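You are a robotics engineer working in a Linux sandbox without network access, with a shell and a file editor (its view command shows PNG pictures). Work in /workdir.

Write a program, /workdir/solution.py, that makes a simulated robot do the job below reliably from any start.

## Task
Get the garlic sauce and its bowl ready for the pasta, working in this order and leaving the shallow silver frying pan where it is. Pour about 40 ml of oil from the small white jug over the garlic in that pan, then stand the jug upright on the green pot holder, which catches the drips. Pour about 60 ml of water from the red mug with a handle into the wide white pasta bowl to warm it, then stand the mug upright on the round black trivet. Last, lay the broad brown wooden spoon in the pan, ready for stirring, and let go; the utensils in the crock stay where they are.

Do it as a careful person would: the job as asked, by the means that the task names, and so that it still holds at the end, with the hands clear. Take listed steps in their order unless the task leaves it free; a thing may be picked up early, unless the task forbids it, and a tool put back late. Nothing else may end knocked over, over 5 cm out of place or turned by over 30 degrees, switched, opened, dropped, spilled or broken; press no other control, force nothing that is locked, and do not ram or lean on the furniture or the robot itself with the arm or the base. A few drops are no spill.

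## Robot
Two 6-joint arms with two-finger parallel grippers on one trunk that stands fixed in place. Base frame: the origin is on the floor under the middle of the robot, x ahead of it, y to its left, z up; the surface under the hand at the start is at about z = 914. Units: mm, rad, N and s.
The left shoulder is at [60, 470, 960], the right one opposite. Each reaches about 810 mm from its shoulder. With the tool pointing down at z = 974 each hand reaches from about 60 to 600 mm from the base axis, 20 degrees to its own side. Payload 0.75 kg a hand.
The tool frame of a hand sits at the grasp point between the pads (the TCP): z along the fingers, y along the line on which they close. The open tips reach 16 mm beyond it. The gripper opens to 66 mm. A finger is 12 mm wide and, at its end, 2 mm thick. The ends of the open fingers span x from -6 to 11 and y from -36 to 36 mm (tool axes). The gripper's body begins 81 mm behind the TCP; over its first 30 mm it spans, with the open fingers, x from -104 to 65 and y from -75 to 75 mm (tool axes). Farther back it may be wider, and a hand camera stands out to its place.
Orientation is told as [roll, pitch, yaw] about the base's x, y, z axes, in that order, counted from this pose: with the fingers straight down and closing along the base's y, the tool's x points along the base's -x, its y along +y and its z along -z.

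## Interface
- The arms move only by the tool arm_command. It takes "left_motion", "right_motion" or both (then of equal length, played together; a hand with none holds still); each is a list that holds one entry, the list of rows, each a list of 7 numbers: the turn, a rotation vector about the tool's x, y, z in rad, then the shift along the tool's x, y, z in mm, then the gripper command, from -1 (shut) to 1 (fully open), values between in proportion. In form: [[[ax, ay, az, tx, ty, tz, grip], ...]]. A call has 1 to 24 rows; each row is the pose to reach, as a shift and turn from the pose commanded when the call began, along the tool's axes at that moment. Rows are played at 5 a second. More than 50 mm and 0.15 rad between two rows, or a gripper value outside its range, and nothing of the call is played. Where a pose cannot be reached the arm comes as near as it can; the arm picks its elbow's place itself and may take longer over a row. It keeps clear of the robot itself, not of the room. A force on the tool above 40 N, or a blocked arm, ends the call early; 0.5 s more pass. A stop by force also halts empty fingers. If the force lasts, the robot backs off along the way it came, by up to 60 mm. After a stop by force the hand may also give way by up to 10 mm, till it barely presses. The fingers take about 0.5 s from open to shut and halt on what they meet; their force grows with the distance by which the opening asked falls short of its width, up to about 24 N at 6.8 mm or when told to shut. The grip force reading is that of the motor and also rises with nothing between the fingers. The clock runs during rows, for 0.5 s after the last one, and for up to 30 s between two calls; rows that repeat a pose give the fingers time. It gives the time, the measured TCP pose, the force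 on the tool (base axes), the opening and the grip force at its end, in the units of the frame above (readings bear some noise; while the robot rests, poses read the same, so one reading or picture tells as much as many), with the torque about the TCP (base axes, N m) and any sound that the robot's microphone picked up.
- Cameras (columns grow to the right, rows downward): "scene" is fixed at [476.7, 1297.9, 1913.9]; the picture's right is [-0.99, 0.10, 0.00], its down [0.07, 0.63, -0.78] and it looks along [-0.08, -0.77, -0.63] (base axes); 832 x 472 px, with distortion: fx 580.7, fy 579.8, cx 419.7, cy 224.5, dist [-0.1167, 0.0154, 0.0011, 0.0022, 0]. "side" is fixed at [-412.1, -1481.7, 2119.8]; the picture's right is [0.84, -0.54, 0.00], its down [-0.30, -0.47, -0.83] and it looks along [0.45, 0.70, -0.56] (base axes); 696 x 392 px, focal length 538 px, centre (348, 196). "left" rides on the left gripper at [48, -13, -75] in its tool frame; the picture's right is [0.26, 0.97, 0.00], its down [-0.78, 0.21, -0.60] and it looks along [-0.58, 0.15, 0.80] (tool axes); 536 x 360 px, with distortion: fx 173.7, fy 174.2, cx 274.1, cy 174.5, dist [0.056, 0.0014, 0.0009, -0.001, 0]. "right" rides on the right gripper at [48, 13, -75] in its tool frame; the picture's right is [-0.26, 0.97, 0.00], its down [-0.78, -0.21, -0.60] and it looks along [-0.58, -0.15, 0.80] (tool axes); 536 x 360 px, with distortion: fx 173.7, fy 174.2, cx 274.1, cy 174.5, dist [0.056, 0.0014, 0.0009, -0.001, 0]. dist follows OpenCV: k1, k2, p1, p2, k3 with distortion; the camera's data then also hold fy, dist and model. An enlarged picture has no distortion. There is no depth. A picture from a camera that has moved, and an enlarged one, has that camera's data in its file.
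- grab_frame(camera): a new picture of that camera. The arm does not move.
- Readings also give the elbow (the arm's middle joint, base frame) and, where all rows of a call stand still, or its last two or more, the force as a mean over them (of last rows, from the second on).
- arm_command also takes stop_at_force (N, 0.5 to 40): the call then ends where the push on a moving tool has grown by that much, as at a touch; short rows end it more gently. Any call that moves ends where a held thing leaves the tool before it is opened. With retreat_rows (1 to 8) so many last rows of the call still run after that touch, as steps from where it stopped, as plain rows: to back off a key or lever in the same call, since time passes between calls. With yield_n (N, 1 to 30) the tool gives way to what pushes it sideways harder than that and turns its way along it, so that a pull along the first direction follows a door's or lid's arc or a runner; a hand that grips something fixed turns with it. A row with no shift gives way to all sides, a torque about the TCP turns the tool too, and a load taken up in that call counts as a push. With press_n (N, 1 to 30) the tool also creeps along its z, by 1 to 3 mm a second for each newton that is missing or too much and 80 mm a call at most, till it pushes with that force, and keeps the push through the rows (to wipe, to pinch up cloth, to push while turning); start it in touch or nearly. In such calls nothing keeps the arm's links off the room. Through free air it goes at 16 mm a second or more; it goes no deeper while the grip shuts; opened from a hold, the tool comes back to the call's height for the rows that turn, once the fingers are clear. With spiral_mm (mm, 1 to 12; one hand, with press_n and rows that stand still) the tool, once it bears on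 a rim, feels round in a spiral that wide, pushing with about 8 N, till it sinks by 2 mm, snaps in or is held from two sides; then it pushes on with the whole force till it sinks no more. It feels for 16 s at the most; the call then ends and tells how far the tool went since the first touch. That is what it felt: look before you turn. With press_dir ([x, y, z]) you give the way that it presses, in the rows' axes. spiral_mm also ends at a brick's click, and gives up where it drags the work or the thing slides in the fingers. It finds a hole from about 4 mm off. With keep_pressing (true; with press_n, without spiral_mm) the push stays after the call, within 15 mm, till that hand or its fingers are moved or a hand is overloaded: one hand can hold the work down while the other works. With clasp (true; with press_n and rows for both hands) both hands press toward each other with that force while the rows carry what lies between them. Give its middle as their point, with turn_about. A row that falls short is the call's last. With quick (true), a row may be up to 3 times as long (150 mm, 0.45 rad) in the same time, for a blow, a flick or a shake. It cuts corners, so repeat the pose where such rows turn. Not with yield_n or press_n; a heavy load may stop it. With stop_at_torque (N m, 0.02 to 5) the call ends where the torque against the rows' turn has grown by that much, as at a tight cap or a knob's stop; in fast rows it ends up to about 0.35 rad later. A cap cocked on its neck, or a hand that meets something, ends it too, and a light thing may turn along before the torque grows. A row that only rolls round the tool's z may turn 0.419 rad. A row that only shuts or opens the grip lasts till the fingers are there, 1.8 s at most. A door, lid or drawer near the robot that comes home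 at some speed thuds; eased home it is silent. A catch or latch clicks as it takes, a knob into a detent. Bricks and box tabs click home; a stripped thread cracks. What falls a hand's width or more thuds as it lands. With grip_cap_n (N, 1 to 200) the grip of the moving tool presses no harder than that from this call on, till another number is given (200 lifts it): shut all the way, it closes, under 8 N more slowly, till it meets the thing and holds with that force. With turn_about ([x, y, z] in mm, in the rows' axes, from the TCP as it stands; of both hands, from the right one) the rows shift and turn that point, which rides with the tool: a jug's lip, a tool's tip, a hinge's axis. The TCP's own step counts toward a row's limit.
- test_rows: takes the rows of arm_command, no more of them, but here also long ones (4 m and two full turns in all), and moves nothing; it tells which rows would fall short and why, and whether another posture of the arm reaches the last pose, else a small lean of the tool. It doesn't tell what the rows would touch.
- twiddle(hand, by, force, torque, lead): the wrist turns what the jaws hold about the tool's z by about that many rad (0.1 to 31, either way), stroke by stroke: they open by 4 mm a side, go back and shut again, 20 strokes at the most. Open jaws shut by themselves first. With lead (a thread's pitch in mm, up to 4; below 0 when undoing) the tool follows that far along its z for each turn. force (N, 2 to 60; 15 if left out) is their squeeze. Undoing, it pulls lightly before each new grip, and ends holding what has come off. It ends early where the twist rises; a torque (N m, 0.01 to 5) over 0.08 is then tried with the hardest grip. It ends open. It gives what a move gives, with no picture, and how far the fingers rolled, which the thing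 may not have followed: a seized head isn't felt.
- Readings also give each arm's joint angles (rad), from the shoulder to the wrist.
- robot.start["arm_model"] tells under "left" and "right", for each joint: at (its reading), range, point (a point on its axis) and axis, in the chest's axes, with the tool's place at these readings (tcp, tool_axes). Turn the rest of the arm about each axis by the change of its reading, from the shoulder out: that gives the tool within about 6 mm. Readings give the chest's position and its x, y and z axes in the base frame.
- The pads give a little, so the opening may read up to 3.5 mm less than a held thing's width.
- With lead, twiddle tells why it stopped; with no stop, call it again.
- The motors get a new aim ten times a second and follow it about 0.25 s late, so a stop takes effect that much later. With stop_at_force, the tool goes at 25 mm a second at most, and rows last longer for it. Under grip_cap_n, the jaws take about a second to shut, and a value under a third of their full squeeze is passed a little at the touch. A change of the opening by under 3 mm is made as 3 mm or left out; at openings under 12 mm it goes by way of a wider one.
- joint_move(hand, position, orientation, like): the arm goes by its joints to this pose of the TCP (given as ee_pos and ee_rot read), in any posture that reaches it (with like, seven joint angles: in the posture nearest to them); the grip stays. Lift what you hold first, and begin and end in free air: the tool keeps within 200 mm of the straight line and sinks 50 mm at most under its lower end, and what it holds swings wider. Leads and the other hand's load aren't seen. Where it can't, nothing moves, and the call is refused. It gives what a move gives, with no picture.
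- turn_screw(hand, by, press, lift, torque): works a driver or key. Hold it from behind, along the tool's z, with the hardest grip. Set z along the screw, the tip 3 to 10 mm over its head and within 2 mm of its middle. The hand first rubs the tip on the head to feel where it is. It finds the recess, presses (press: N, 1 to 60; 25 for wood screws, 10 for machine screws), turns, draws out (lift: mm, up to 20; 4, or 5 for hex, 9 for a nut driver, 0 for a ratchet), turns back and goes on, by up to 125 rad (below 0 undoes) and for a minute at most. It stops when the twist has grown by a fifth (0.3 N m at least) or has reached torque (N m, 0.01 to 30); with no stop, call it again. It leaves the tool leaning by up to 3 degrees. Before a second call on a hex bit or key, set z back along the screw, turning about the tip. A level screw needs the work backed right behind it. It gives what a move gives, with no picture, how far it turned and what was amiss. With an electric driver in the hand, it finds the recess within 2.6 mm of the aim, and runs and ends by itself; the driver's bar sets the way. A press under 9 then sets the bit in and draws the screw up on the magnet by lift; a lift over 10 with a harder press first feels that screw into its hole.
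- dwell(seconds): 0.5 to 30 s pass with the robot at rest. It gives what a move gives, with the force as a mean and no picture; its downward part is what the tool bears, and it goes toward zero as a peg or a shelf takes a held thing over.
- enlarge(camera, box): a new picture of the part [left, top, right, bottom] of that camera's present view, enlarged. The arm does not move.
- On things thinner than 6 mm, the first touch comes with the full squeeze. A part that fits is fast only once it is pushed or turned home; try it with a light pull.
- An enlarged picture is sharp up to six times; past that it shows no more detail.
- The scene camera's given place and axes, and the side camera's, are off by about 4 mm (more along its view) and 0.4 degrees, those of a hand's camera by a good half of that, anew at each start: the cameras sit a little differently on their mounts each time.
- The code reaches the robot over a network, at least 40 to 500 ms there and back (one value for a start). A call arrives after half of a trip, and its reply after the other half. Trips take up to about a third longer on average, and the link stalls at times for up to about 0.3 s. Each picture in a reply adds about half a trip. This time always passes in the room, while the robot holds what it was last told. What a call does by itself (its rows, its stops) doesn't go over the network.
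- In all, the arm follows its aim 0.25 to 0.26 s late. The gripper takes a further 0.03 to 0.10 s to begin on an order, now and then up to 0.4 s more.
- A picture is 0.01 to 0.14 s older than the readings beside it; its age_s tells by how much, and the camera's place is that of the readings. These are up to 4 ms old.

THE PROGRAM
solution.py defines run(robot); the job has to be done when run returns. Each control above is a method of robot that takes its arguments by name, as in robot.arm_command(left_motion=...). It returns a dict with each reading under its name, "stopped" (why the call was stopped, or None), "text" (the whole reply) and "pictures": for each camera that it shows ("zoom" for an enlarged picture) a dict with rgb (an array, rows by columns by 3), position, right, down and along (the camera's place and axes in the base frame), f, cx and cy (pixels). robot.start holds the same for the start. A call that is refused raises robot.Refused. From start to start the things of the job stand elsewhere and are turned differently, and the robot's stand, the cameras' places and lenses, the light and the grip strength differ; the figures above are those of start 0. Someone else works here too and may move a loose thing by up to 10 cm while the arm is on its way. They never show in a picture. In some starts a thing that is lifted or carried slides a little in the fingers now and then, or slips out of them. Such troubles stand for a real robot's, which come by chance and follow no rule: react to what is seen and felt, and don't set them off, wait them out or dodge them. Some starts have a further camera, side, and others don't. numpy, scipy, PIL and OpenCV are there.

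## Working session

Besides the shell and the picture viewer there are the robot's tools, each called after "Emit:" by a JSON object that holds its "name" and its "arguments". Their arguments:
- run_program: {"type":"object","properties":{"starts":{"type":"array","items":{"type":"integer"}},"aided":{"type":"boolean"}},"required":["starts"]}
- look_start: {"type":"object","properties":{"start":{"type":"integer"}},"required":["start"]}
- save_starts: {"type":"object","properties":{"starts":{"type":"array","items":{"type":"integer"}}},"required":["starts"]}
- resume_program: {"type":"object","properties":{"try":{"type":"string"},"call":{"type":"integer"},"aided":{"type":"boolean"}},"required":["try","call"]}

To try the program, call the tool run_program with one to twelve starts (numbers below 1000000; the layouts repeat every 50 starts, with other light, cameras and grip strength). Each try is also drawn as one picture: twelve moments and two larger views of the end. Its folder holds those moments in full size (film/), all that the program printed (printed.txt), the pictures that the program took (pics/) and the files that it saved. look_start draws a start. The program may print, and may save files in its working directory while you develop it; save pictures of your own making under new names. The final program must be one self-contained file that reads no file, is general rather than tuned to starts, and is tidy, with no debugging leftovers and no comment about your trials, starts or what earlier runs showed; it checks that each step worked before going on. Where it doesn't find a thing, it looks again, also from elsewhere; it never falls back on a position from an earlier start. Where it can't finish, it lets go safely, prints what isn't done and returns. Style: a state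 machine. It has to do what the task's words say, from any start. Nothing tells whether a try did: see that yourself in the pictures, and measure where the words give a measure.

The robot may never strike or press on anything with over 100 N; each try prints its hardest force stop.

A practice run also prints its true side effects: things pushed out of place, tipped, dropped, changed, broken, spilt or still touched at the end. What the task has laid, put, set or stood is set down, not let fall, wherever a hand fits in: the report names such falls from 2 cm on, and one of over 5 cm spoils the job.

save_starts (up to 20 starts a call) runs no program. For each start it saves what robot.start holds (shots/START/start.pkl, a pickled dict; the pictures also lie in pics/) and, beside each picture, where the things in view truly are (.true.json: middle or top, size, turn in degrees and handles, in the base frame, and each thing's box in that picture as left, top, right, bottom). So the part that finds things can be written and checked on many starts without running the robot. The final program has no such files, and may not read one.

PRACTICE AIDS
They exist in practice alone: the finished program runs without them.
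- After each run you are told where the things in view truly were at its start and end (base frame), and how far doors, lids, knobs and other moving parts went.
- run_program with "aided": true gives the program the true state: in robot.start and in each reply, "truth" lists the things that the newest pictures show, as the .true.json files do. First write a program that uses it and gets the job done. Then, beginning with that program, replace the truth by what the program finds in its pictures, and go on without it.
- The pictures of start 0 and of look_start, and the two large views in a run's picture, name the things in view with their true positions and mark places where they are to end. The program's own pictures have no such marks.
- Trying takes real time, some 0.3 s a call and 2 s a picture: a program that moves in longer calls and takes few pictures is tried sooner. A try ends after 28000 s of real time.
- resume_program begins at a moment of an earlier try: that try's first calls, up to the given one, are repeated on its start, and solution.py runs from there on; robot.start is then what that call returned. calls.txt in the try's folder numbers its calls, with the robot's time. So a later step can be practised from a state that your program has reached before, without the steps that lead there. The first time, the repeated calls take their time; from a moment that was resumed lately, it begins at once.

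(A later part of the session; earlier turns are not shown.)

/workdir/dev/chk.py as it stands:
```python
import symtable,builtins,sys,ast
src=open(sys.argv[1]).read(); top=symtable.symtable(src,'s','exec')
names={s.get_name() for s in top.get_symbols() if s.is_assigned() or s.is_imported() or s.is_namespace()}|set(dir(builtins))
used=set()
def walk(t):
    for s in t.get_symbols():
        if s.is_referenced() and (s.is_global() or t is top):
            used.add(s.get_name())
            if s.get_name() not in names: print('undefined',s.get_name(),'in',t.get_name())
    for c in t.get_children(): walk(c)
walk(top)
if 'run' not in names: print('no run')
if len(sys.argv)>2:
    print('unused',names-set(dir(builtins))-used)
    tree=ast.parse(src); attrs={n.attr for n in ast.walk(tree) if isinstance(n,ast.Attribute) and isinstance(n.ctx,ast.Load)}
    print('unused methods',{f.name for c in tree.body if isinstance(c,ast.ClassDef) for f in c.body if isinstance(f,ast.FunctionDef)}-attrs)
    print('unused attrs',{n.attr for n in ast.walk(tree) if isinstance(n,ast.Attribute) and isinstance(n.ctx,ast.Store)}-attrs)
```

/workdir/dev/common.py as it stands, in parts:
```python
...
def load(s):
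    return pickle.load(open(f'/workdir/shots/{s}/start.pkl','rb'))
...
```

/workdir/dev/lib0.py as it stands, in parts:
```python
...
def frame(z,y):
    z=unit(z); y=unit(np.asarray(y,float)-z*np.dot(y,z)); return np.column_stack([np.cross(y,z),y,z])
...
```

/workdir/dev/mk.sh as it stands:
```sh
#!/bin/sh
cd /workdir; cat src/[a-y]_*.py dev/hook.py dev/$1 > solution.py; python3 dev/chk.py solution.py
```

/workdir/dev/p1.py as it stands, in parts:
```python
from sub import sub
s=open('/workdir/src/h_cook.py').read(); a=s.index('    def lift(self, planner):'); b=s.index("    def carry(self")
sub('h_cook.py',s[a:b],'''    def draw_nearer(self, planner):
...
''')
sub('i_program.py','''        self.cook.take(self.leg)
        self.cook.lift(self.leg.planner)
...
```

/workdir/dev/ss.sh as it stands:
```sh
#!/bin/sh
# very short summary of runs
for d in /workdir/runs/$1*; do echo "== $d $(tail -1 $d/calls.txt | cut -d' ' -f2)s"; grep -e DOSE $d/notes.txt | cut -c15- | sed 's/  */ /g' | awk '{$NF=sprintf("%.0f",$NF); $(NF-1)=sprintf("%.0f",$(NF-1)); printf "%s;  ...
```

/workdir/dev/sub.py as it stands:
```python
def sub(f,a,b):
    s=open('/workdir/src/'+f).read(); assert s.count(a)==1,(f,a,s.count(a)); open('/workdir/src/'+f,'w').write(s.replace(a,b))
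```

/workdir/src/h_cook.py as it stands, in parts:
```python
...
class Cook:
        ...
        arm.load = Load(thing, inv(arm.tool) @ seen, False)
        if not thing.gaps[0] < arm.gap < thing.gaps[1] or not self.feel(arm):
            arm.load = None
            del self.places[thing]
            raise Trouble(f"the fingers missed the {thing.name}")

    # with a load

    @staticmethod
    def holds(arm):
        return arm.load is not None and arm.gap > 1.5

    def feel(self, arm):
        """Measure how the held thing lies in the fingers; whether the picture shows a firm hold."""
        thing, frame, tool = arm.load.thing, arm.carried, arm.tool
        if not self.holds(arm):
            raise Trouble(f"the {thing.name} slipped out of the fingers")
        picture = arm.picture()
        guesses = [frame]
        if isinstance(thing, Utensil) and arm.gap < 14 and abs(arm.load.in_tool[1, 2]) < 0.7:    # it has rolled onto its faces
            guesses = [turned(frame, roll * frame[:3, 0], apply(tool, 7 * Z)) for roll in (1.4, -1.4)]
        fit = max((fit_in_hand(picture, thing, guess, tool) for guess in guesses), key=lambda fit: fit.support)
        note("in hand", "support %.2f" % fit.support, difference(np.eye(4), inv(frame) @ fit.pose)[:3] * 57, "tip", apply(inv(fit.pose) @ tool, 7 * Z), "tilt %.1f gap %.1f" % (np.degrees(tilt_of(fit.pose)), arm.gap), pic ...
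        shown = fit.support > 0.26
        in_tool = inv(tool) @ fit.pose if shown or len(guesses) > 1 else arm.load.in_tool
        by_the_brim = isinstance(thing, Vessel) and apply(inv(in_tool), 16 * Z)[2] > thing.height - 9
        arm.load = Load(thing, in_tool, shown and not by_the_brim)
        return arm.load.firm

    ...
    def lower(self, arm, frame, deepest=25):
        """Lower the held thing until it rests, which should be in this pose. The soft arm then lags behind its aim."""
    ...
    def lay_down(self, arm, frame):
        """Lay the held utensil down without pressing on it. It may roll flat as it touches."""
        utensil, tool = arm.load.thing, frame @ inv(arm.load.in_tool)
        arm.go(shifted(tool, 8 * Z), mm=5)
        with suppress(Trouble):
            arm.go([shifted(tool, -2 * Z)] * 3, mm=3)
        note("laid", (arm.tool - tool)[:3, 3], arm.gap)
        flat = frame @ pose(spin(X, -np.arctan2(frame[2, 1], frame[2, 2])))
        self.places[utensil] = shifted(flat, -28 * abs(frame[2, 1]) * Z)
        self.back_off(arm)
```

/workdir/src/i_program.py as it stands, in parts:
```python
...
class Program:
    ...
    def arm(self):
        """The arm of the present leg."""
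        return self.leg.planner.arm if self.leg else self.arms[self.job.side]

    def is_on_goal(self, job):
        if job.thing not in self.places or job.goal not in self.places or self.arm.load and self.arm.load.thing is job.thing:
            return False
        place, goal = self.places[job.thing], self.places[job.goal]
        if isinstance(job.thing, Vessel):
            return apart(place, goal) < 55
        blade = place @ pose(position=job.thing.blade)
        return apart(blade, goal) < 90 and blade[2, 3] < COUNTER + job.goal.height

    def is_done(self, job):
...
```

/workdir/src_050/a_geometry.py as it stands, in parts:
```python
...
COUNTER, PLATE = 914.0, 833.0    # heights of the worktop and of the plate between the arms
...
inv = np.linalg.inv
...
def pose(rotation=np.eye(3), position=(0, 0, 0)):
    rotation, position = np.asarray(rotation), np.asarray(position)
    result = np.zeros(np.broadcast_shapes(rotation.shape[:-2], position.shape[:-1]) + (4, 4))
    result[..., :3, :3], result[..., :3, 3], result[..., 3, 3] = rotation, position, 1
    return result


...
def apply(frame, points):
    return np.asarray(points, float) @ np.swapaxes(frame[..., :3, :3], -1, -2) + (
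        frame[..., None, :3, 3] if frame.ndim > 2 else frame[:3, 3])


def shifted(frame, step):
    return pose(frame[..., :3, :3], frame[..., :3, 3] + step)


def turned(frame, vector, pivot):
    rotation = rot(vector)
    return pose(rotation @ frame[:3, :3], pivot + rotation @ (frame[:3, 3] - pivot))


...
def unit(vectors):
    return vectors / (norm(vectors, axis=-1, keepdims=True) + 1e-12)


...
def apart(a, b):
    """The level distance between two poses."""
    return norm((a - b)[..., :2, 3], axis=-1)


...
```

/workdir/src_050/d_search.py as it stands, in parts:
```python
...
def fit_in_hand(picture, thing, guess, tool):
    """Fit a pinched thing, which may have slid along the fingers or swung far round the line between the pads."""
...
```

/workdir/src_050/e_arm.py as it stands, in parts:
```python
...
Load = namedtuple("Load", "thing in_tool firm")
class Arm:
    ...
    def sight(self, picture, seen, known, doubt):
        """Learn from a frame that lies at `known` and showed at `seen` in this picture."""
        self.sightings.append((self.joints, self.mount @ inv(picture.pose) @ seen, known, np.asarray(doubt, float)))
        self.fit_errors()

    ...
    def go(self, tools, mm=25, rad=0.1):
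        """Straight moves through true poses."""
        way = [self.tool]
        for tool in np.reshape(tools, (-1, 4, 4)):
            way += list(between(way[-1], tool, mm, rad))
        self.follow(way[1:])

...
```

View /workdir/viz/a.png

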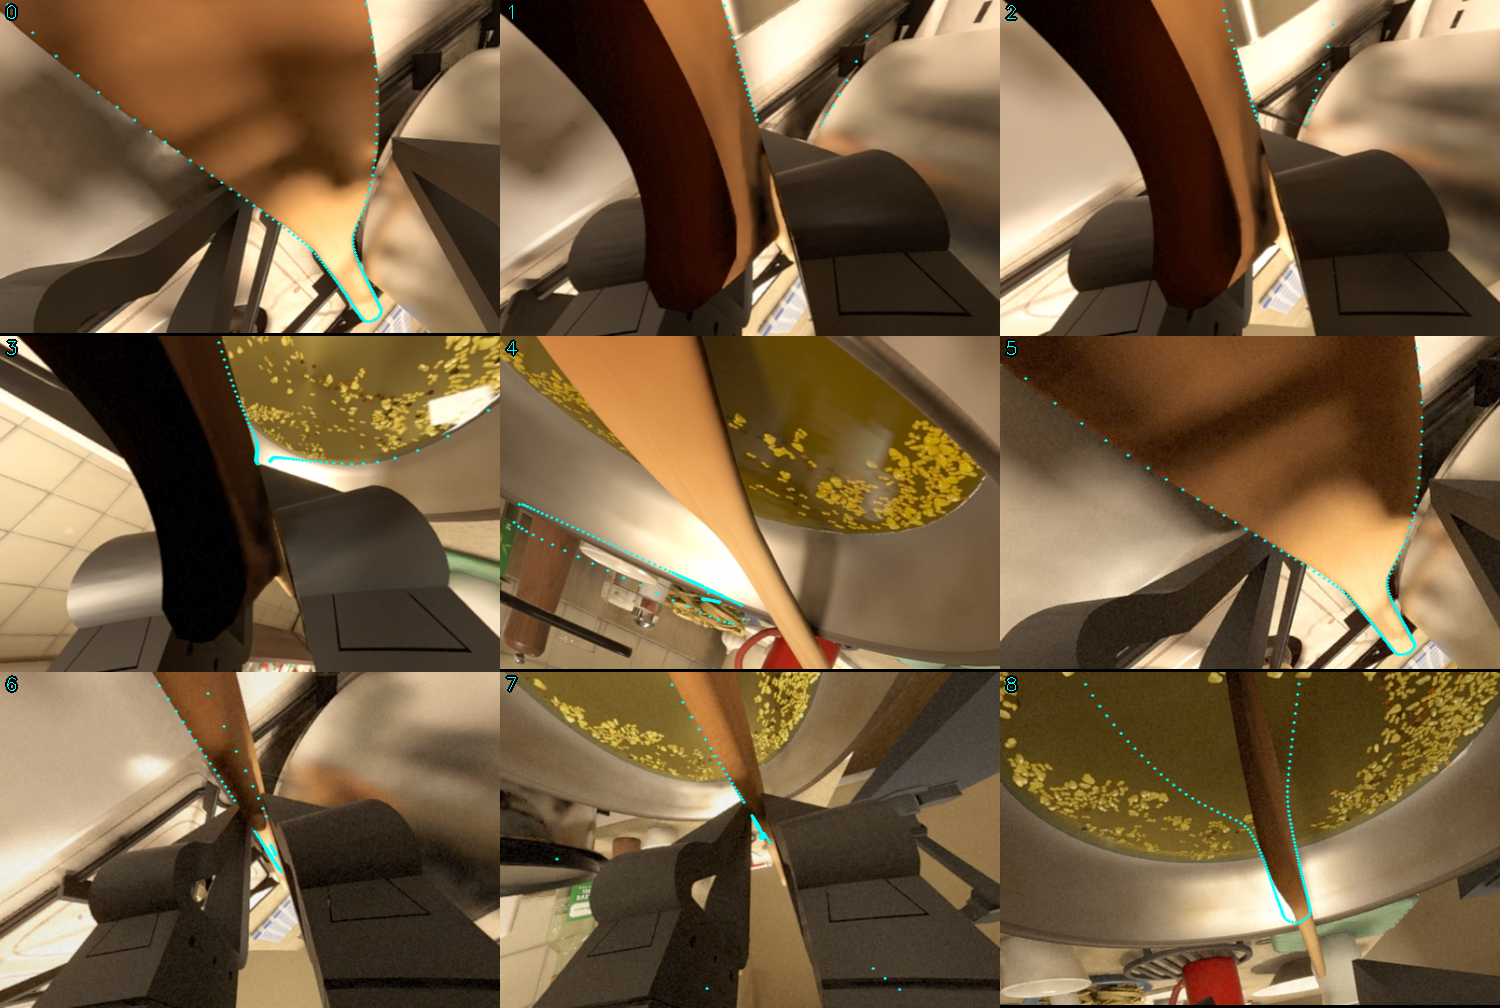

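```bash
cd /workdir; sed -n '/ laid /,$p' runs/052_start30/notes.txt | grep -e 'examine spoon' | tail -4 | cut -c1-4,10-175;  sed -n '/ laid /,$p' runs/052_start2/notes.txt | grep -v -e 'inf None' -e STATE -e moved | head -5 | cut -c1-4,10-175; grep -h -A3 -e ' gap [0-9.]* $' runs/0[345]*/notes.txt | grep -c 'gap [45][0-9]\.' ; for d in runs/03[3-9]* runs/04* runs/05*; do awk -v d=$d '/plan .*axis/{p=$8" "$9" "$10" "$11} /^ *[0-9]+ +[0-9]+ gap /&&p{print d, "gap",$4; g=1} /in hand/&&g{l=$(NF-1)} /laid/{print "   laid gap",$NF; g=0}' $d/notes.txt; done | paste - - | head -40
```

```text
245 examine spoon [573.5  -74.14 958.69] 0.385 0.268 [ 587.57 -126.58  958.27] [ 0.   -0.17  0.98] #202
245 examine spoon [ 567.53 -286.25  939.  ] 0.271 0.039 [ 544.24 -323.96  927.46] [ 0.06 -0.04 -1.  ] #203
246 examine spoon [ 487.63 -756.69  958.69] 0.259 0.0 [ 537.61 -753.19  967.66] [-0.18 -0.02  0.98] #205
248 examine spoon [ 648.87 -137.6   939.  ] 0.461 0.369 [ 640.31 -108.61  935.05] [0.48 0.13 0.86] #207
254 laid [ 2.07 -1.09  4.74] 5.0 
256 look spoon support 0.48 shift [ -88.55 -154.64   -3.9     0.91   -4.1    19.9 ] #169
45
runs/033_start53 gap 20.7	runs/036_start8 gap 41.9
runs/037_start3 gap 5.0	runs/037_start3 gap 53.0
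   laid gap 52.6	runs/038_start0 gap 53.1
   laid gap 53.1	runs/038_start3 gap 55.0
   laid gap 54.6	runs/038_start8 gap 55.6
   laid gap 50.3	runs/043_start3 gap 54.6
   laid gap 54.4	runs/045_start16 gap 54.0
   laid gap 53.2	runs/045_start18 gap 54.1
   laid gap 54.1	runs/046_start18 gap 53.4
   laid gap 53.4	runs/046_start24 gap 54.3
   laid gap 53.2	runs/048_start2 gap 7.6
   laid gap 7.6	runs/052_start12 gap 54.9
   laid gap 54.9	runs/052_start2 gap 5.0
   laid gap 5.0	runs/052_start25 gap 52.8
   laid gap 52.6	runs/052_start30 gap 51.9
   laid gap 8.0	runs/052_start34 gap 53.6
   laid gap 53.6	runs/052_start39 gap 53.7
   laid gap 53.5	
```

```bash
cd /workdir/dev; export OMP_NUM_THREADS=1; python3 - <<'E'
from sub import sub
sub('h_cook.py','''        picture = arm.picture()
        guesses = [frame]
        if isinstance(thing, Utensil) and arm.gap < 14 and abs(arm.load.in_tool[1, 2]) < 0.7:    # it has rolled onto its faces
            guesses = [turned(frame, roll * frame[:3, 0], apply(tool, 7 * Z)) for roll in (1.4, -1.4)]
        fit = max((fit_in_hand(picture, thing, guess, tool) for guess in guesses), key=lambda fit: fit.support)
''','''        if self.on_edge(arm):
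            along = unit(arm.load.in_tool[:3, 0] * [1, 0, 1])
            rolled = np.column_stack([along, np.cross(Y, along), Y])
            arm.load = Load(thing, pose(rolled, -rolled @ thing.hold[:3, 3]), True)
            return True
        picture = arm.picture()
        fit = fit_in_hand(picture, thing, frame, tool)
''')
sub('h_cook.py','fit.pose if shown or len(guesses) > 1 else','fit.pose if shown else')
sub('h_cook.py','''    def feel(self, arm):
''','''    @staticmethod
    def on_edge(arm):
        """Whether a utensil has rolled so that the pads hold its faces. It is safe there, but the camera can't measure it."""
        return isinstance(arm.load.thing, Utensil) and arm.gap < 14

    def feel(self, arm):
''')
sub('h_cook.py','''        """Lay the held utensil down without pressing on it. It may roll flat as it touches."""
        utensil, tool = arm.load.thing, frame @ inv(arm.load.in_tool)
        arm.go(shifted(tool, 8 * Z), mm=5)
        with suppress(Trouble):
            arm.go([shifted(tool, -2 * Z)] * 3, mm=3)
''','''        """Lay the held utensil down: by feel if it is on edge, else by sight. It may roll flat as it touches."""
        utensil, tool = arm.load.thing, frame @ inv(arm.load.in_tool)
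        if self.on_edge(arm):
            self.lower(arm, shifted(frame, 15 * Z), 50)
        else:
            arm.go(shifted(tool, 8 * Z), mm=5)
            with suppress(Trouble):
                arm.go([shifted(tool, -2 * Z)] * 3, mm=3)
''')
sub('i_program.py','''        if isinstance(job.thing, Vessel):
            return apart(place, goal) < 55
        blade = place @ pose(position=job.thing.blade)
        return apart(blade, goal) < 90 and blade[2, 3] < COUNTER + job.goal.height
''','''        return apart(place, goal) < (55 if isinstance(job.thing, Vessel) else job.goal.reach)
''')
E
grep -h -v -e '^\[' ../runs/0[345]*/printed.txt | cut -c1-110 | sed 's/[0-9.]\+/N/g' | sort | uniq -c | sort -rn | head -30; cat mv.py
```

```text
     35 PLAN: no way was found for the spoon
     24 PLAN: no way was found for the mug
     23 RECOVER: the left arm stopped in row N (left hand): the force on the tool passed its limit at N N (the readin
     18 Not done: the spoon is not known to rest on the panN
     10 CARRY: no way was found for the mug
      8 Not done: the mug is not known to rest on the trivetN
      7 CARRY: the left arm stopped in row N (left hand): the force on the tool passed its limit at N N (the readings
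      6 SURVEY: the jug was not found
      6 RES N N N
      6 RECOVER: the way is out of the left arm's reach
      6 Not done: the jug is not known to rest on the pot holderN
      6 Not done: N of N ml of oil are in the phantomN
      6 APPROACH: the spoon is not where it was
      5 TAKE: the right arm stopped in row N (right hand): the force on the tool passed its limit at N N (the reading
      5 TAKE: the mug is not where it was
      5 Not done: about N ml of water are missing in the bowlN
      3 Traceback (most recent call last):
      3 PLACE: the left arm stopped in row N (left hand): the force on the tool passed its limit at N N (the readings
      2 {'st': N, 'cy': -N, 'across': N, 'along': N, 'yaw': -N, 'cam': N, 'op': N}
      2 {'st': N, 'cy': -N, 'across': N, 'along': N, 'yaw': -N, 'cam': -N, 'op': N}
      2 PLACE: the spoon is not where it was
      2   File "solutionNpy", line N, in take
      1 {'st': N, 'cy': -N, 'across': N, 'along': N, 'yaw': N, 'cam': N, 'op': N}
      1 {'st': -N, 'cy': N, 'across': N, 'along': -N, 'yaw': N, 'cam': N, 'op': N}
      1 TAKE: the spoon is not where it was
      1 TAKE: the right arm stopped in row N (right hand): the held thing left the tool; the commanded pose is now the
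      1 TAKE: the left arm stopped in row N (left hand): the held thing left the tool; the commanded pose is now the m
      1 TAKE: the left arm stopped in row N (left hand): the force on the tool passed its limit at N N (the readings 
      1 TAKE: the left arm stopped in row N (left hand): the force on the tool passed its limit at N N (the readings
      1 TAKE: the fingers missed the spoon
from lib import *
d=sorted(glob.glob('/workdir/runs/'+sys.argv[1]))[-1]
M=pickle.load(open(d+'/moves.pkl','rb')); L=pickle.load(open(d+'/log.pkl','rb'))
names=sys.argv[2].split(',')
last={}
for i,l in enumerate(L):
    k=sum(m['npic']<=i for m in M)
    for t in l['truth'] or []:
        if any(n in t['name'] for n in names):
            c=np.array(t['centre']); 
            if t['name'] not in last or norm(c-last[t['name']][0])>3: print('pic',i,l['camera'],'move',k,'t %.0f'%l['read']['t'],t['name'],c,t['yaw'],'prev seen pic',last.get(t['name'],(0,None))[1])
            last[t['name']]=(c,i)
```

```bash
cd /workdir/dev; ./mk.sh none.py
```

```text
(no output)
```

Emit:
{"name": "run_program", "arguments": {"starts": [100,101,104,106,108,110,114,115]}}

```text
start 100: the program ran to its end; ended at 621 s after 346 calls; force stops 0; side effects: none; picture: runs/053_start100/film.png
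truly, at the start (base frame, mm): milk jug middle [311.0, 117.0, 964.0], turned -176.0 degrees; frying pan middle [379.0, -242.0, 978.0], turned -118.0 degrees; pot holder middle [335.0, 278.0, 920.0], turned -86.0 degrees; mug middle [509.0, 79.0, 961.0], turned -1.0 degrees; pasta bowl middle [392.0, 549.0, 936.0], turned 175.0 degrees; trivet middle [548.0, 265.0, 923.0], turned 88.0 degrees; wooden spoon middle [538.0, -544.0, 943.0], turned -90.0 degrees; burner grate middle [422.0, -588.0, 922.0], turned -90.0 degrees; front right burner knob middle [253.0, -569.0, 838.0], turned to 0.0 degrees (shut 0.0, open 165.0); oven knob middle [253.0, -367.0, 838.0], turned to 0.0 degrees (shut 0.0, open 265.0); stock pot lid middle [649.0, -588.0, 1094.0], turned 0.0 degrees; back right burner knob middle [253.0, -669.0, 838.0], turned to 0.0 degrees (shut 0.0, open 165.0); stock pot middle [649.0, -588.0, 1003.0], turned 0.0 degrees; burner grate middle [422.0, -150.0, 922.0], turned -90.0 degrees; spoon rest middle [661.0, -398.0, 930.0], turned -1.0 degrees; burner grate middle [646.0, -588.0, 922.0], turned 90.0 degrees
truly, at the end (base frame, mm): milk jug middle [338.0, 290.0, 974.0], turned 45.0 degrees; frying pan middle [379.0, -242.0, 978.0], turned -118.0 degrees; pot holder middle [335.0, 277.0, 920.0], turned -86.0 degrees; mug middle [570.0, 272.0, 979.0], turned 29.0 degrees; pasta bowl middle [392.0, 549.0, 936.0], turned 175.0 degrees; trivet middle [548.0, 265.0, 923.0], turned 88.0 degrees; wooden spoon middle [450.0, -218.0, 971.0], turned -81.0 degrees; front right burner knob middle [253.0, -569.0, 838.0], turned to 0.0 degrees (shut 0.0, open 165.0); burner grate middle [425.0, -591.0, 923.0], turned -93.0 degrees
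truly, parts that move: front right burner knob turns from 0 (shut) to 165 (open) degrees: 0 at the start, 0 to 0 on the way, 0 at the end; oven knob turns from 0 (shut) to 265 (open) degrees: 0 at the start, 0 to 0 on the way, 0 at the end; back right burner knob turns from 0 (shut) to 165 (open) degrees: 0 at the start, 0 to 0 on the way, 0 at the end; back left burner knob turns from 0 (shut) to 165 (open) degrees: 0 at the start, 0 to 0 on the way, 0 at the end; front left burner knob turns from 0 (shut) to 165 (open) degrees: 0 at the start, 0 to 0 on the way, 0 at the end; top drawer slides from 0 (shut) to 575 (open) mm: 0 at the start, 0 to 0 on the way, 0 at the end; second drawer slides from 0 (shut) to 575 (open) mm: 0 at the start, 0 to 0 on the way, 0 at the end
TAKE: the right arm stopped in row 3 (right hand): the held thing left the tool; the commanded pose is now the measured one

start 101: the program ran to its end; ended at 511 s after 361 calls; force stops 1, the hardest at 40 N; side effects: none; picture: runs/053_start101/film.png
truly, at the start (base frame, mm): milk jug middle [332.0, 148.0, 964.0], turned -6.0 degrees; frying pan middle [379.0, -192.0, 978.0], turned -118.0 degrees; pot holder middle [360.0, 330.0, 920.0], turned -90.0 degrees; mug middle [479.0, 153.0, 961.0], turned 156.0 degrees; pasta bowl middle [360.0, 678.0, 936.0], turned -31.0 degrees; trivet middle [560.0, 330.0, 923.0], turned -90.0 degrees; wooden spoon middle [538.0, -494.0, 943.0], turned -90.0 degrees; burner grate middle [422.0, -538.0, 922.0], turned -90.0 degrees; front right burner knob middle [253.0, -519.0, 838.0], turned to 0.0 degrees (shut 0.0, open 165.0); back right burner knob middle [253.0, -619.0, 838.0], turned to 0.0 degrees (shut 0.0, open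 165.0); oven knob middle [253.0, -317.0, 838.0], turned to 0.0 degrees (shut 0.0, open 265.0); stock pot lid middle [649.0, -538.0, 1094.0], turned 0.0 degrees; stock pot middle [649.0, -538.0, 1003.0], turned 0.0 degrees; back left burner knob middle [253.0, -15.0, 838.0], turned to 0.0 degrees (shut 0.0, open 165.0); burner grate middle [422.0, -100.0, 922.0], turned -90.0 degrees; burner grate middle [646.0, -538.0, 922.0], turned 90.0 degrees
truly, at the end (base frame, mm): milk jug middle [350.0, 316.0, 975.0], turned -58.0 degrees; frying pan middle [379.0, -192.0, 978.0], turned -118.0 degrees; pot holder middle [360.0, 329.0, 920.0], turned -90.0 degrees; mug middle [539.0, 334.0, 979.0], turned 169.0 degrees; pasta bowl middle [360.0, 678.0, 936.0], turned -31.0 degrees; trivet middle [560.0, 330.0, 923.0], turned -90.0 degrees; wooden spoon middle [423.0, -32.0, 972.0], turned 90.0 degrees; back right burner knob middle [253.0, -619.0, 838.0], turned to 0.0 degrees (shut 0.0, open 165.0); front right burner knob middle [253.0, -519.0, 838.0], turned to 0.0 degrees (shut 0.0, open 165.0); burner grate middle [423.0, -541.0, 922.0], turned -91.0 degrees
truly, parts that move: front right burner knob turns from 0 (shut) to 165 (open) degrees: 0 at the start, 0 to 0 on the way, 0 at the end; back right burner knob turns from 0 (shut) to 165 (open) degrees: 0 at the start, 0 to 0 on the way, 0 at the end; oven knob turns from 0 (shut) to 265 (open) degrees: 0 at the start, 0 to 0 on the way, 0 at the end; back left burner knob turns from 0 (shut) to 165 (open) degrees: 0 at the start, 0 to 0 on the way, 0 at the end; front left burner knob turns from 0 (shut) to 165 (open) degrees: 0 at the start, 0 to 0 on the way, 0 at the end; top drawer slides from 0 (shut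) to 575 (open) mm: 0 at the start, 0 to 0 on the way, 0 at the end; second drawer slides from 0 (shut) to 575 (open) mm: 0 at the start, 0 to 0 on the way, 0 at the end
CARRY: the right arm stopped in row 4 (right hand): the held thing left the tool; the commanded pose is now the measured one
TAKE: the right arm stopped in row 1 (right hand): the force on the tool passed its limit at 40 N (the readings are from after the stop); the commanded pose is now the measured one

start 104: the program ran to its end; ended at 351 s after 246 calls; force stops 0; side effects: none; picture: runs/053_start104/film.png
truly, at the start (base frame, mm): milk jug middle [445.0, 192.0, 964.0], turned 6.0 degrees; frying pan middle [429.0, -142.0, 978.0], turned -118.0 degrees; pot holder middle [410.0, 380.0, 920.0], turned -90.0 degrees; mug middle [603.0, 233.0, 961.0], turned -4.0 degrees; pasta bowl middle [417.0, 736.0, 936.0], turned 173.0 degrees; trivet middle [610.0, 380.0, 923.0], turned -90.0 degrees; wooden spoon middle [588.0, -444.0, 943.0], turned -90.0 degrees; burner grate middle [472.0, -488.0, 922.0], turned -90.0 degrees; front right burner knob middle [303.0, -469.0, 838.0], turned to 0.0 degrees (shut 0.0, open 165.0); back right burner knob middle [303.0, -569.0, 838.0], turned to 0.0 degrees (shut 0.0, open 165.0); oven knob middle [303.0, -267.0, 838.0], turned to 0.0 degrees (shut 0.0, open 265.0); back left burner knob middle [303.0, 35.0, 838.0], turned to 0.0 degrees (shut 0.0, open 165.0); stock pot lid middle [699.0, -488.0, 1094.0], turned 0.0 degrees; burner grate middle [472.0, -50.0, 922.0], turned -90.0 degrees; stock pot middle [699.0, -488.0, 1003.0], turned 0.0 degrees; front left burner knob middle [303.0, -65.0, 838.0], turned to 0.0 degrees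 (shut 0.0, open 165.0)
truly, at the end (base frame, mm): milk jug middle [412.0, 365.0, 975.0], turned -58.0 degrees; frying pan middle [429.0, -142.0, 978.0], turned -118.0 degrees; pot holder middle [410.0, 380.0, 920.0], turned -90.0 degrees; mug middle [632.0, 382.0, 979.0], turned 15.0 degrees; pasta bowl middle [417.0, 736.0, 936.0], turned 173.0 degrees; trivet middle [610.0, 380.0, 923.0], turned -90.0 degrees; wooden spoon middle [507.0, -130.0, 974.0], turned -75.0 degrees
truly, parts that move: front right burner knob turns from 0 (shut) to 165 (open) degrees: 0 at the start, 0 to 0 on the way, 0 at the end; back right burner knob turns from 0 (shut) to 165 (open) degrees: 0 at the start, 0 to 0 on the way, 0 at the end; oven knob turns from 0 (shut) to 265 (open) degrees: 0 at the start, 0 to 0 on the way, 0 at the end; back left burner knob turns from 0 (shut) to 165 (open) degrees: 0 at the start, 0 to 0 on the way, 0 at the end; front left burner knob turns from 0 (shut) to 165 (open) degrees: 0 at the start, 0 to 0 on the way, 0 at the end; hood light knob turns from 0 (shut) to 90 (open) degrees: 90 at the start, 90 to 90 on the way, 90 at the end; top drawer slides from 0 (shut) to 575 (open) mm: 0 at the start, 0 to 0 on the way, 0 at the end; second drawer slides from 0 (shut) to 575 (open) mm: 0 at the start, 0 to 0 on the way, 0 at the end

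start 106: the program ran to its end; ended at 485 s after 278 calls; force stops 0; side effects: none; picture: runs/053_start106/film.png
truly, at the start (base frame, mm): milk jug middle [346.0, 163.0, 964.0], turned 169.0 degrees; frying pan middle [429.0, -192.0, 978.0], turned -118.0 degrees; pot holder middle [410.0, 330.0, 920.0], turned -90.0 degrees; mug middle [514.0, 158.0, 961.0], turned 92.0 degrees; pasta bowl middle [396.0, 633.0, 936.0], turned 93.0 degrees; trivet middle [610.0, 330.0, 923.0], turned -90.0 degrees; wooden spoon middle [588.0, -494.0, 943.0], turned -90.0 degrees; burner grate middle [472.0, -538.0, 922.0], turned -90.0 degrees; front right burner knob middle [303.0, -519.0, 838.0], turned to 0.0 degrees (shut 0.0, open 165.0); back right burner knob middle [303.0, -619.0, 838.0], turned to 0.0 degrees (shut 0.0, open 165.0); oven knob middle [303.0, -317.0, 838.0], turned to 0.0 degrees (shut 0.0, open 265.0); stock pot lid middle [699.0, -538.0, 1094.0], turned 0.0 degrees; back left burner knob middle [303.0, -15.0, 838.0], turned to 0.0 degrees (shut 0.0, open 165.0); stock pot middle [699.0, -538.0, 1003.0], turned 0.0 degrees
truly, at the end (base frame, mm): milk jug middle [416.0, 329.0, 975.0], turned -45.0 degrees; frying pan middle [429.0, -192.0, 978.0], turned -118.0 degrees; pot holder middle [411.0, 329.0, 920.0], turned -90.0 degrees; mug middle [616.0, 356.0, 979.0], turned 105.0 degrees; pasta bowl middle [396.0, 633.0, 936.0], turned 93.0 degrees; trivet middle [610.0, 330.0, 923.0], turned -90.0 degrees; wooden spoon middle [477.0, -30.0, 972.0], turned 90.0 degrees
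truly, parts that move: front right burner knob turns from 0 (shut) to 165 (open) degrees: 0 at the start, 0 to 0 on the way, 0 at the end; back right burner knob turns from 0 (shut) to 165 (open) degrees: 0 at the start, 0 to 0 on the way, 0 at the end; oven knob turns from 0 (shut) to 265 (open) degrees: 0 at the start, 0 to 0 on the way, 0 at the end; back left burner knob turns from 0 (shut) to 165 (open) degrees: 0 at the start, 0 to 0 on the way, 0 at the end; hood light knob turns from 0 (shut) to 90 (open) degrees: 90 at the start, 90 to 90 on the way, 90 at the end; front left burner knob turns from 0 (shut) to 165 (open) degrees: 0 at the start, 0 to 0 on the way, 0 at the end; top drawer slides from 0 (shut) to 575 (open) mm: 0 at the start, 0 to 0 on the way, 0 at the end; second drawer slides from 0 (shut) to 575 (open) mm: 0 at the start, 0 to 0 on the way, 0 at the end

start 108: the program ran to its end; ended at 351 s after 260 calls; force stops 0; side effects: none; picture: runs/053_start108/film.png
truly, at the start (base frame, mm): milk jug middle [357.0, 199.0, 964.0], turned 0.0 degrees; frying pan middle [429.0, -142.0, 978.0], turned -118.0 degrees; pot holder middle [390.0, 384.0, 920.0], turned 88.0 degrees; mug middle [564.0, 188.0, 961.0], turned 171.0 degrees; pasta bowl middle [433.0, 637.0, 936.0], turned 12.0 degrees; trivet middle [610.0, 380.0, 923.0], turned -90.0 degrees; wooden spoon middle [588.0, -444.0, 943.0], turned -90.0 degrees; burner grate middle [472.0, -488.0, 922.0], turned -90.0 degrees; front right burner knob middle [303.0, -469.0, 838.0], turned to 0.0 degrees (shut 0.0, open 165.0); back right burner knob middle [303.0, -569.0, 838.0], turned to 0.0 degrees (shut 0.0, open 165.0); oven knob middle [303.0, -267.0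, 838.0], turned to 0.0 degrees (shut 0.0, open 265.0); back left burner knob middle [303.0, 35.0, 838.0], turned to 0.0 degrees (shut 0.0, open 165.0); stock pot lid middle [699.0, -488.0, 1094.0], turned 0.0 degrees; burner grate middle [472.0, -50.0, 922.0], turned -90.0 degrees; stock pot middle [699.0, -488.0, 1003.0], turned 0.0 degrees; front left burner knob middle [303.0, -65.0, 838.0], turned to 0.0 degrees (shut 0.0, open 165.0)
truly, at the end (base frame, mm): milk jug middle [419.0, 364.0, 974.0], turned -58.0 degrees; frying pan middle [429.0, -142.0, 978.0], turned -118.0 degrees; pot holder middle [391.0, 384.0, 920.0], turned 88.0 degrees; mug middle [597.0, 380.0, 979.0], turned 171.0 degrees; pasta bowl middle [433.0, 637.0, 936.0], turned 12.0 degrees; trivet middle [610.0, 380.0, 923.0], turned -90.0 degrees; wooden spoon middle [523.0, 11.0, 973.0], turned 60.0 degrees
truly, parts that move: front right burner knob turns from 0 (shut) to 165 (open) degrees: 0 at the start, 0 to 0 on the way, 0 at the end; back right burner knob turns from 0 (shut) to 165 (open) degrees: 0 at the start, 0 to 0 on the way, 0 at the end; oven knob turns from 0 (shut) to 265 (open) degrees: 0 at the start, 0 to 0 on the way, 0 at the end; back left burner knob turns from 0 (shut) to 165 (open) degrees: 0 at the start, 0 to 0 on the way, 0 at the end; front left burner knob turns from 0 (shut) to 165 (open) degrees: 0 at the start, 0 to 0 on the way, 0 at the end; hood light knob turns from 0 (shut) to 90 (open) degrees: 90 at the start, 90 to 90 on the way, 90 at the end; top drawer slides from 0 (shut) to 575 (open) mm: 0 at the start, 0 to 0 on the way, 0 at the end; second drawer slides from 0 (shut) to 575 (open) mm: 0 at the start, 0 to 0 on the way, 0 at the end

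start 110: the program ran to its end; ended at 374 s after 268 calls; force stops 0; side effects: none; picture: runs/053_start110/film.png
truly, at the start (base frame, mm): milk jug middle [410.0, 145.0, 964.0], turned 14.0 degrees; frying pan middle [379.0, -192.0, 978.0], turned -118.0 degrees; pot holder middle [354.0, 317.0, 920.0], turned 2.0 degrees; mug middle [532.0, 164.0, 961.0], turned -94.0 degrees; pasta bowl middle [364.0, 609.0, 936.0], turned 158.0 degrees; trivet middle [560.0, 330.0, 923.0], turned -90.0 degrees; wooden spoon middle [538.0, -494.0, 943.0], turned -90.0 degrees; burner grate middle [422.0, -538.0, 922.0], turned -90.0 degrees; front right burner knob middle [253.0, -519.0, 838.0], turned to 0.0 degrees (shut 0.0, open 165.0); back right burner knob middle [253.0, -619.0, 838.0], turned to 0.0 degrees (shut 0.0, open 165.0); oven knob middle [253.0, -317.0, 838.0], turned to 0.0 degrees (shut 0.0, open 265.0); stock pot lid middle [649.0, -538.0, 1094.0], turned 0.0 degrees; stock pot middle [649.0, -538.0, 1003.0], turned 0.0 degrees; burner grate middle [646.0, -538.0, 922.0], turned 90.0 degrees; spoon rest middle [661.0, -348.0, 930.0], turned -1.0 degrees
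truly, at the end (base frame, mm): milk jug middle [369.0, 300.0, 974.0], turned -54.0 degrees; frying pan middle [379.0, -192.0, 978.0], turned -118.0 degrees; pot holder middle [354.0, 317.0, 920.0], turned 2.0 degrees; mug middle [562.0, 321.0, 979.0], turned -90.0 degrees; pasta bowl middle [364.0, 609.0, 936.0], turned 158.0 degrees; trivet middle [560.0, 330.0, 923.0], turned -90.0 degrees; wooden spoon middle [465.0, -155.0, 971.0], turned -60.0 degrees; burner grate middle [418.0, -544.0, 922.0], turned -91.0 degrees
truly, parts that move: front right burner knob turns from 0 (shut) to 165 (open) degrees: 0 at the start, 0 to 0 on the way, 0 at the end; back right burner knob turns from 0 (shut) to 165 (open) degrees: 0 at the start, 0 to 0 on the way, 0 at the end; oven knob turns from 0 (shut) to 265 (open) degrees: 0 at the start, 0 to 0 on the way, 0 at the end; hood light knob turns from 0 (shut) to 90 (open) degrees: 90 at the start, 90 to 90 on the way, 90 at the end; front left burner knob turns from 0 (shut) to 165 (open) degrees: 0 at the start, 0 to 0 on the way, 0 at the end; back left burner knob turns from 0 (shut) to 165 (open) degrees: 0 at the start, 0 to 0 on the way, 0 at the end; top drawer slides from 0 (shut) to 575 (open) mm: 0 at the start, 0 to 0 on the way, 0 at the end
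TAKE: the fingers did not get round the spoon

start 114: the program ran to its end; ended at 270 s after 194 calls; force stops 0; side effects: mug is still touched; picture: runs/053_start114/film.png
truly, at the start (base frame, mm): milk jug middle [400.0, 132.0, 964.0], turned -90.0 degrees; frying pan middle [429.0, -192.0, 978.0], turned -118.0 degrees; pot holder middle [410.0, 330.0, 920.0], turned -90.0 degrees; mug middle [584.0, 159.0, 961.0], turned 7.0 degrees; pasta bowl middle [427.0, 592.0, 936.0], turned -162.0 degrees; trivet middle [610.0, 330.0, 923.0], turned -90.0 degrees; wooden spoon middle [588.0, -494.0, 943.0], turned -90.0 degrees; burner grate middle [472.0, -538.0, 922.0], turned -90.0 degrees; front right burner knob middle [303.0, -519.0, 838.0], turned to 0.0 degrees (shut 0.0, open 165.0); back right burner knob middle [303.0, -619.0, 838.0], turned to 0.0 degrees (shut 0.0, open 165.0); oven knob middle [303.0, -317.0, 838.0], turned to 0.0 degrees (shut 0.0, open 265.0); back left burner knob middle [303.0, -15.0, 838.0], turned to 0.0 degrees (shut 0.0, open 165.0); stock pot lid middle [699.0, -538.0, 1094.0], turned 0.0 degrees; burner grate middle [472.0, -100.0, 922.0], turned -90.0 degrees; stock pot middle [699.0, -538.0, 1003.0], turned 0.0 degrees
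truly, at the end (base frame, mm): milk jug middle [412.0, 326.0, 975.0], turned -59.0 degrees; frying pan middle [429.0, -192.0, 978.0], turned -118.0 degrees; pot holder middle [410.0, 330.0, 920.0], turned -90.0 degrees; mug middle [452.0, 412.0, 1069.0], turned -170.0 degrees; pasta bowl middle [427.0, 592.0, 936.0], turned -162.0 degrees; trivet middle [610.0, 330.0, 923.0], turned -90.0 degrees; wooden spoon middle [588.0, -494.0, 943.0], turned -90.0 degrees; fettuccine nest middle [753.0, 425.0, 937.0], turned 10.0 degrees; salt shaker middle [770.0, 275.0, 958.0], turned -90.0 degrees; garlic dish middle [720.0, 150.0, 937.0], turned -90.0 degrees; blue plate middle [800.0, 425.0, 922.0], turned -90.0 degrees; fettuccine nest middle [823.0, 384.0, 937.0], turned -90.0 degrees; fettuccine nest middle [823.0, 466.0, 937.0], turned -40.0 degrees; garlic bulb middle [745.0, 650.0, 952.0], turned -90.0 degrees; chopping board middle [697.0, 660.0, 920.0], turned -87.0 degrees; front right burner knob middle [303.0, -519.0, 838.0], turned to 0.0 degrees (shut 0.0, open 165.0)
truly, parts that move: front right burner knob turns from 0 (shut) to 165 (open) degrees: 0 at the start, 0 to 0 on the way, 0 at the end; back right burner knob turns from 0 (shut) to 165 (open) degrees: 0 at the start, 0 to 0 on the way, 0 at the end; oven knob turns from 0 (shut) to 265 (open) degrees: 0 at the start, 0 to 0 on the way, 0 at the end; back left burner knob turns from 0 (shut) to 165 (open) degrees: 0 at the start, 0 to 0 on the way, 0 at the end; hood light knob turns from 0 (shut) to 90 (open) degrees: 90 at the start, 90 to 90 on the way, 90 at the end; front left burner knob turns from 0 (shut) to 165 (open) degrees: 0 at the start, 0 to 0 on the way, 0 at the end
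GAUGE: the way is out of the left arm's reach
RECOVER: the way is out of the left arm's reach
RECOVER: the way is out of the left arm's reach
RECOVER: the way is out of the left arm's reach
RECOVER: the way is out of the left arm's reach
RECOVER: the way is out of the left arm's reach
RECOVER: the way is out of the left arm's reach
RECOVER: the way is out of the left arm's reach
RECOVER: the way is out of the left arm's reach
RECOVER: the way is out of the left arm's reach
Not done: about 62 ml of water are missing in the bowl.
Not done: the mug is not known to rest on the trivet.
Not done: the spoon is not known to rest on the pan.

start 115: the program ran to its end; ended at 291 s after 184 calls; force stops 0; side effects: mug tipped; spilled 94 ml or g; something was spilt; picture: runs/053_start115/film.png
truly, at the start (base frame, mm): milk jug middle [379.0, 173.0, 964.0], turned -173.0 degrees; frying pan middle [429.0, -192.0, 978.0], turned -118.0 degrees; pot holder middle [410.0, 330.0, 920.0], turned -90.0 degrees; mug middle [522.0, 154.0, 961.0], turned 165.0 degrees; pasta bowl middle [419.0, 638.0, 936.0], turned 168.0 degrees; trivet middle [610.0, 330.0, 923.0], turned -90.0 degrees; wooden spoon middle [588.0, -494.0, 943.0], turned -90.0 degrees; burner grate middle [472.0, -538.0, 922.0], turned -90.0 degrees; front right burner knob middle [303.0, -519.0, 838.0], turned to 0.0 degrees (shut 0.0, open 165.0); back right burner knob middle [303.0, -619.0, 838.0], turned to 0.0 degrees (shut 0.0, open 165.0); oven knob middle [303.0, -317.0, 838.0], turned to 0.0 degrees (shut 0.0, open 265.0); stock pot lid middle [699.0, -538.0, 1094.0], turned 0.0 degrees; back left burner knob middle [303.0, -15.0, 838.0], turned to 0.0 degrees (shut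 0.0, open 165.0); stock pot middle [699.0, -538.0, 1003.0], turned 0.0 degrees
truly, at the end (base frame, mm): milk jug middle [414.0, 311.0, 975.0], turned -45.0 degrees; frying pan middle [429.0, -192.0, 978.0], turned -118.0 degrees; pot holder middle [413.0, 322.0, 920.0], turned -89.0 degrees; mug middle [345.0, 453.0, 948.0], turned 171.0 degrees; pasta bowl middle [418.0, 638.0, 936.0], turned 170.0 degrees; trivet middle [610.0, 330.0, 923.0], turned -90.0 degrees; wooden spoon middle [588.0, -494.0, 943.0], turned -90.0 degrees
truly, parts that move: front right burner knob turns from 0 (shut) to 165 (open) degrees: 0 at the start, 0 to 0 on the way, 0 at the end; back right burner knob turns from 0 (shut) to 165 (open) degrees: 0 at the start, 0 to 0 on the way, 0 at the end; oven knob turns from 0 (shut) to 265 (open) degrees: 0 at the start, 0 to 0 on the way, 0 at the end; back left burner knob turns from 0 (shut) to 165 (open) degrees: 0 at the start, 0 to 0 on the way, 0 at the end; front left burner knob turns from 0 (shut) to 165 (open) degrees: 0 at the start, 0 to 0 on the way, 0 at the end; second drawer slides from 0 (shut) to 575 (open) mm: 0 at the start, 0 to 0 on the way, 0 at the end
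CARRY: the way is out of the left arm's reach
CARRY: the way is out of the left arm's reach
GAUGE: the way is out of the left arm's reach
RECOVER: the way is out of the left arm's reach
RECOVER: the way is out of the left arm's reach
RECOVER: the way is out of the left arm's reach
RECOVER: the way is out of the left arm's reach
RECOVER: the way is out of the left arm's reach
RECOVER: the way is out of the left arm's reach
RECOVER: the way is out of the left arm's reach
RECOVER: the way is out of the left arm's reach
Not done: about 62 ml of water are missing in the bowl.
Not done: the mug is not known to rest on the trivet.
Not done: the spoon is not known to rest on the pan.
```

```bash
cd /workdir; dev/ss.sh 053 0; for s in 114 115; do echo == $s; sed -n '/STATE PLAN mug/,$p' runs/053_start$s/notes.txt | grep -v -e 'moved?' -e 'inf None' -e STATE -e ' lower ' | cut -c1-4,10-165 | head -24; done
```

```text
== /workdir/runs/053_start100 620.4s
[82.5 86. 79.5] 0 4; [51.5 46. 46. ] 35 5; [43. 38.5 37. ] 42 5; [96.5 94.5 92. ] 0 12; [40. 39.5 39.5] 55 12; [34. 33.5 33.5] 61 12; 
== /workdir/runs/053_start101 511.3s
[98.5 99.5 91. ] 0 4; [62. 58.5 57.5] 36 3; [60.5 53. 48.5] 43 4; [122.5 121. 119. ] 0 12; [70. 70.5 70.5] 51 13; [ nan nan 56.5] 62 12; 
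== /workdir/runs/053_start104 350.7s
[84. 84.5 78. ] 0 4; [48. 45.5 43.5] 36 4; [42. 41.5 39. ] 41 3; [116. 115.5 116. ] 0 12; [88. 85.5 83. ] 32 28; [58.5 56. 54. ] 60 28; 
== /workdir/runs/053_start106 485.0s
[83.5 80.5 74.5] 0 4; [47. 45.5 47.5] 35 4; [40. 35.5 38. ] 42 3; [ 99. 100. 100.] 0 12; [29. 30.5 29.5] 70 -4; 
== /workdir/runs/053_start108 350.9s
[76.5 73. 69. ] 0 4; [42.5 43. 40.5] 32 8; [25. 23.5 27.5] 47 5; [122.5 123. 119.5] 0 12; [88. 87. 84.] 36 29; [54. 52.5 49. ] 70 22; 
== /workdir/runs/053_start110 373.6s
[100.5 102. 96. ] 0 4; [69. 66.5 64. ] 33 5; [59.5 56. 52. ] 44 5; [97. 98. 97.] 0 12; [27.5 31. 26. ] 68 -5; 
== /workdir/runs/053_start114 270.1s
[87. 86. 81.] 0 4; [46.5 48.5 45.5] 36 2; [45.5 42.5 42.5] 41 2; 
== /workdir/runs/053_start115 290.5s
[89. 85. 86.5] 0 4; [55. 56.5 52.5] 34 6; [44.5 45. 42.5] 43 4; 
== 114
 60 plan 1 0 2.16  left az   79 lean 0.45 sight 0.0 lip -180 head  144 spot [411. 610. 978.] rise 20 pull  70 place [614. 334. 932.] 
 62 look mug support 0.46 shift [  0.23  -0.01  -0.78 -11.18  -9.03   1.25] #63
 65 look mug support 0.47 shift [0.34 0.01 0.38 0.54 0.8  0.24] #64
 65 miss [ 0.56  0.12 -0.38  0.48 -0.42 -0.2 ] [11.7, -8.0, 0.2] 
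 69 look mug support 0.40 shift [ 0.11 -0.01  0.55  0.19 -0.4  -0.99] #65
 69 miss [ 0.04  0.46 -0.45  0.97  1.23 -1.22] [8.2, -6.5, 3.5] 
 70 gap 7.6 
 70 in hand support 0.43 [-4.55  1.   -5.4 ] tip [ 8.34 35.34 76.08] tilt 4.6 gap 7.6 #66
 71 in hand support 0.27 [8.19 0.88 2.88] tip [ 3.25 37.49 96.02] tilt 4.0 gap 4.8 #67
 71 plan 1 0 0.0  left az   90 lean 0.48 sight 0.0 place [559. 153. 914.] 
 72 in hand support 0.27 [0.13 1.   0.39] tip [ 3.23 37.71 96.3 ] tilt 3.2 gap 4.8 #68
 79 in hand support 0.27 [-0.07  0.76  1.19] tip [ 4.09 37.63 96.49] tilt 0.2 gap 4.8 #72
 81 look mug support 0.46 shift [ 0.35 -0.21 15.37 -0.42  0.43  0.97] #73
 83 plan 1 0 1.997  left az   64 lean 0.45 sight 0.0 lip -180 head  144 spot [411. 610. 978.] rise 20 pull  70 place [614. 334. 932.] 
 85 look mug support 0.48 shift [ 0.16  0.16 -0.07 -0.89 -0.61  0.98] #76
 90 look mug support 0.46 shift [ 0.36  0.02  0.11  0.74  1.09 -0.18] #77
 90 miss [ 0.06 -0.3   0.37  0.08  1.41  1.05] [0.6, -0.6, 5.4] 
 93 look mug support 0.38 shift [-0.1   0.14  0.72  0.04 -0.71 -0.89] #78
 93 miss [-0.17  0.03 -0.44 -0.2   0.64  0.85] [2.8, -2.3, 5.6] 
 94 gap 6.9 
 94 in hand support 0.44 [-0.33  1.77 -2.75] tip [17.48 31.13 76.37] tilt 2.0 gap 6.9 #79
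 95 in hand support 0.38 [ 1.54 -2.67 -0.45] tip [17.64 31.22 76.7 ] tilt 1.8 gap 6.9 #80
 95 plan 1 0 1.3  left az   65 lean 0.44 sight 0.0 lip -180 head -156 spot [409. 590. 978.] rise 20 pull   0 place [614. 334. 932.] 
 99 in hand support 0.40 [ 0.78 -1.34  0.49] tip [17.65 30.9  76.4 ] tilt 4.4 gap 6.9 #81
== 115
 55 plan 1 0 1.75  left az  -56 lean 0.45 sight 0.0 lip -180 head  -36 spot [430. 622. 978.] rise 20 pull   0 place [605. 328. 932.] 
 57 look mug support 0.51 shift [0.33 0.29 0.49 1.99 1.   1.14] #62
 62 look mug support 0.44 shift [-0.04 -0.05 -0.22  0.45 -0.4   1.08] #63
 62 miss [-0.45  0.8   0.27  3.3   1.74 -4.38] [-0.3, 0.9, 3.0] 
 66 look mug support 0.45 shift [-0.11 -0.16 -0.18  0.22 -0.07  0.53] #64
 66 miss [-0.29 -0.07  0.38 -1.15 -1.8  -0.94] [-11.2, 11.2, -4.2] 
 68 look mug support 0.45 shift [-0.1  -0.17 -0.1   0.26  0.06  0.3 ] #65
 68 miss [ 0.17  0.13 -0.08  0.93 -0.33 -0.97] [11.3, -10.2, -0.3] 
 69 gap 5.4 
 69 in hand support 0.51 [ 2.37  0.78 -2.4 ] tip [ 18.33 -29.55  76.8 ] tilt 2.6 gap 5.4 #66
 70 in hand support 0.49 [0.15 0.73 2.12] tip [ 17.5  -30.33  77.67] tilt 3.1 gap 5.4 #67
 70 plan 1 0 1.699  left az  -55 lean 0.45 sight 0.0 lip -180 head  144 spot [398. 646. 978.] rise 20 pull  70 place [605. 328. 932.] 
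 70 in hand support 0.48 [0.05 0.03 0.31] tip [ 17.35 -30.44  77.79] tilt 3.2 gap 5.4 #68
 70 plan 1 0 1.808  left az  -55 lean 0.45 sight 0.0 lip -180 head  144 spot [398. 646. 978.] rise 20 pull  70 place [605. 328. 932.] 
 70 in hand support 0.48 [0.05 0.58 0.47] tip [ 17.21 -30.58  78.23] tilt 3.5 gap 5.4 #69
 70 plan 0.5 0 1.049  left az  -56 lean 0.44 sight 0.0 lip -180 head -156 spot [396. 626. 978.] rise 20 pull   0 place [605. 328. 932.] 
 74 in hand support 0.50 [-1.71  0.06  0.01] tip [ 17.01 -30.14  77.08] tilt 1.0 gap 5.4 #70
 74 in hand support 0.51 [-0.25  0.28  0.14] tip [ 16.81 -30.06  76.85] tilt 0.7 gap 5.4 #74
 74 in hand support 0.52 [0.02 0.08 0.01] tip [ 16.82 -30.05  76.91] tilt 0.6 gap 5.4 #75
 74 in hand support 0.51 [-0.06 -0.11 -0.05] tip [ 16.89 -30.07  76.87] tilt 0.8 gap 5.4 #76
 74 in hand support 0.52 [-0.2  -0.18 -0.14] tip [ 16.97 -29.99  76.59] tilt 1.0 gap 5.4 #77
 74 in hand support 0.51 [-0.33  0.19  0.23] tip [ 16.96 -29.91  76.39] tilt 1.0 gap 5.4 #78
 74 in hand support 0.52 [ 0.41 -0.06 -0.15] tip [ 16.91 -30.02  76.67] tilt 0.8 gap 5.4 #79
 74 in hand support 0.52 [-0.39  0.24  0.25] tip [ 16.72 -29.9   76.33] tilt 0.9 gap 5.4 #80
```

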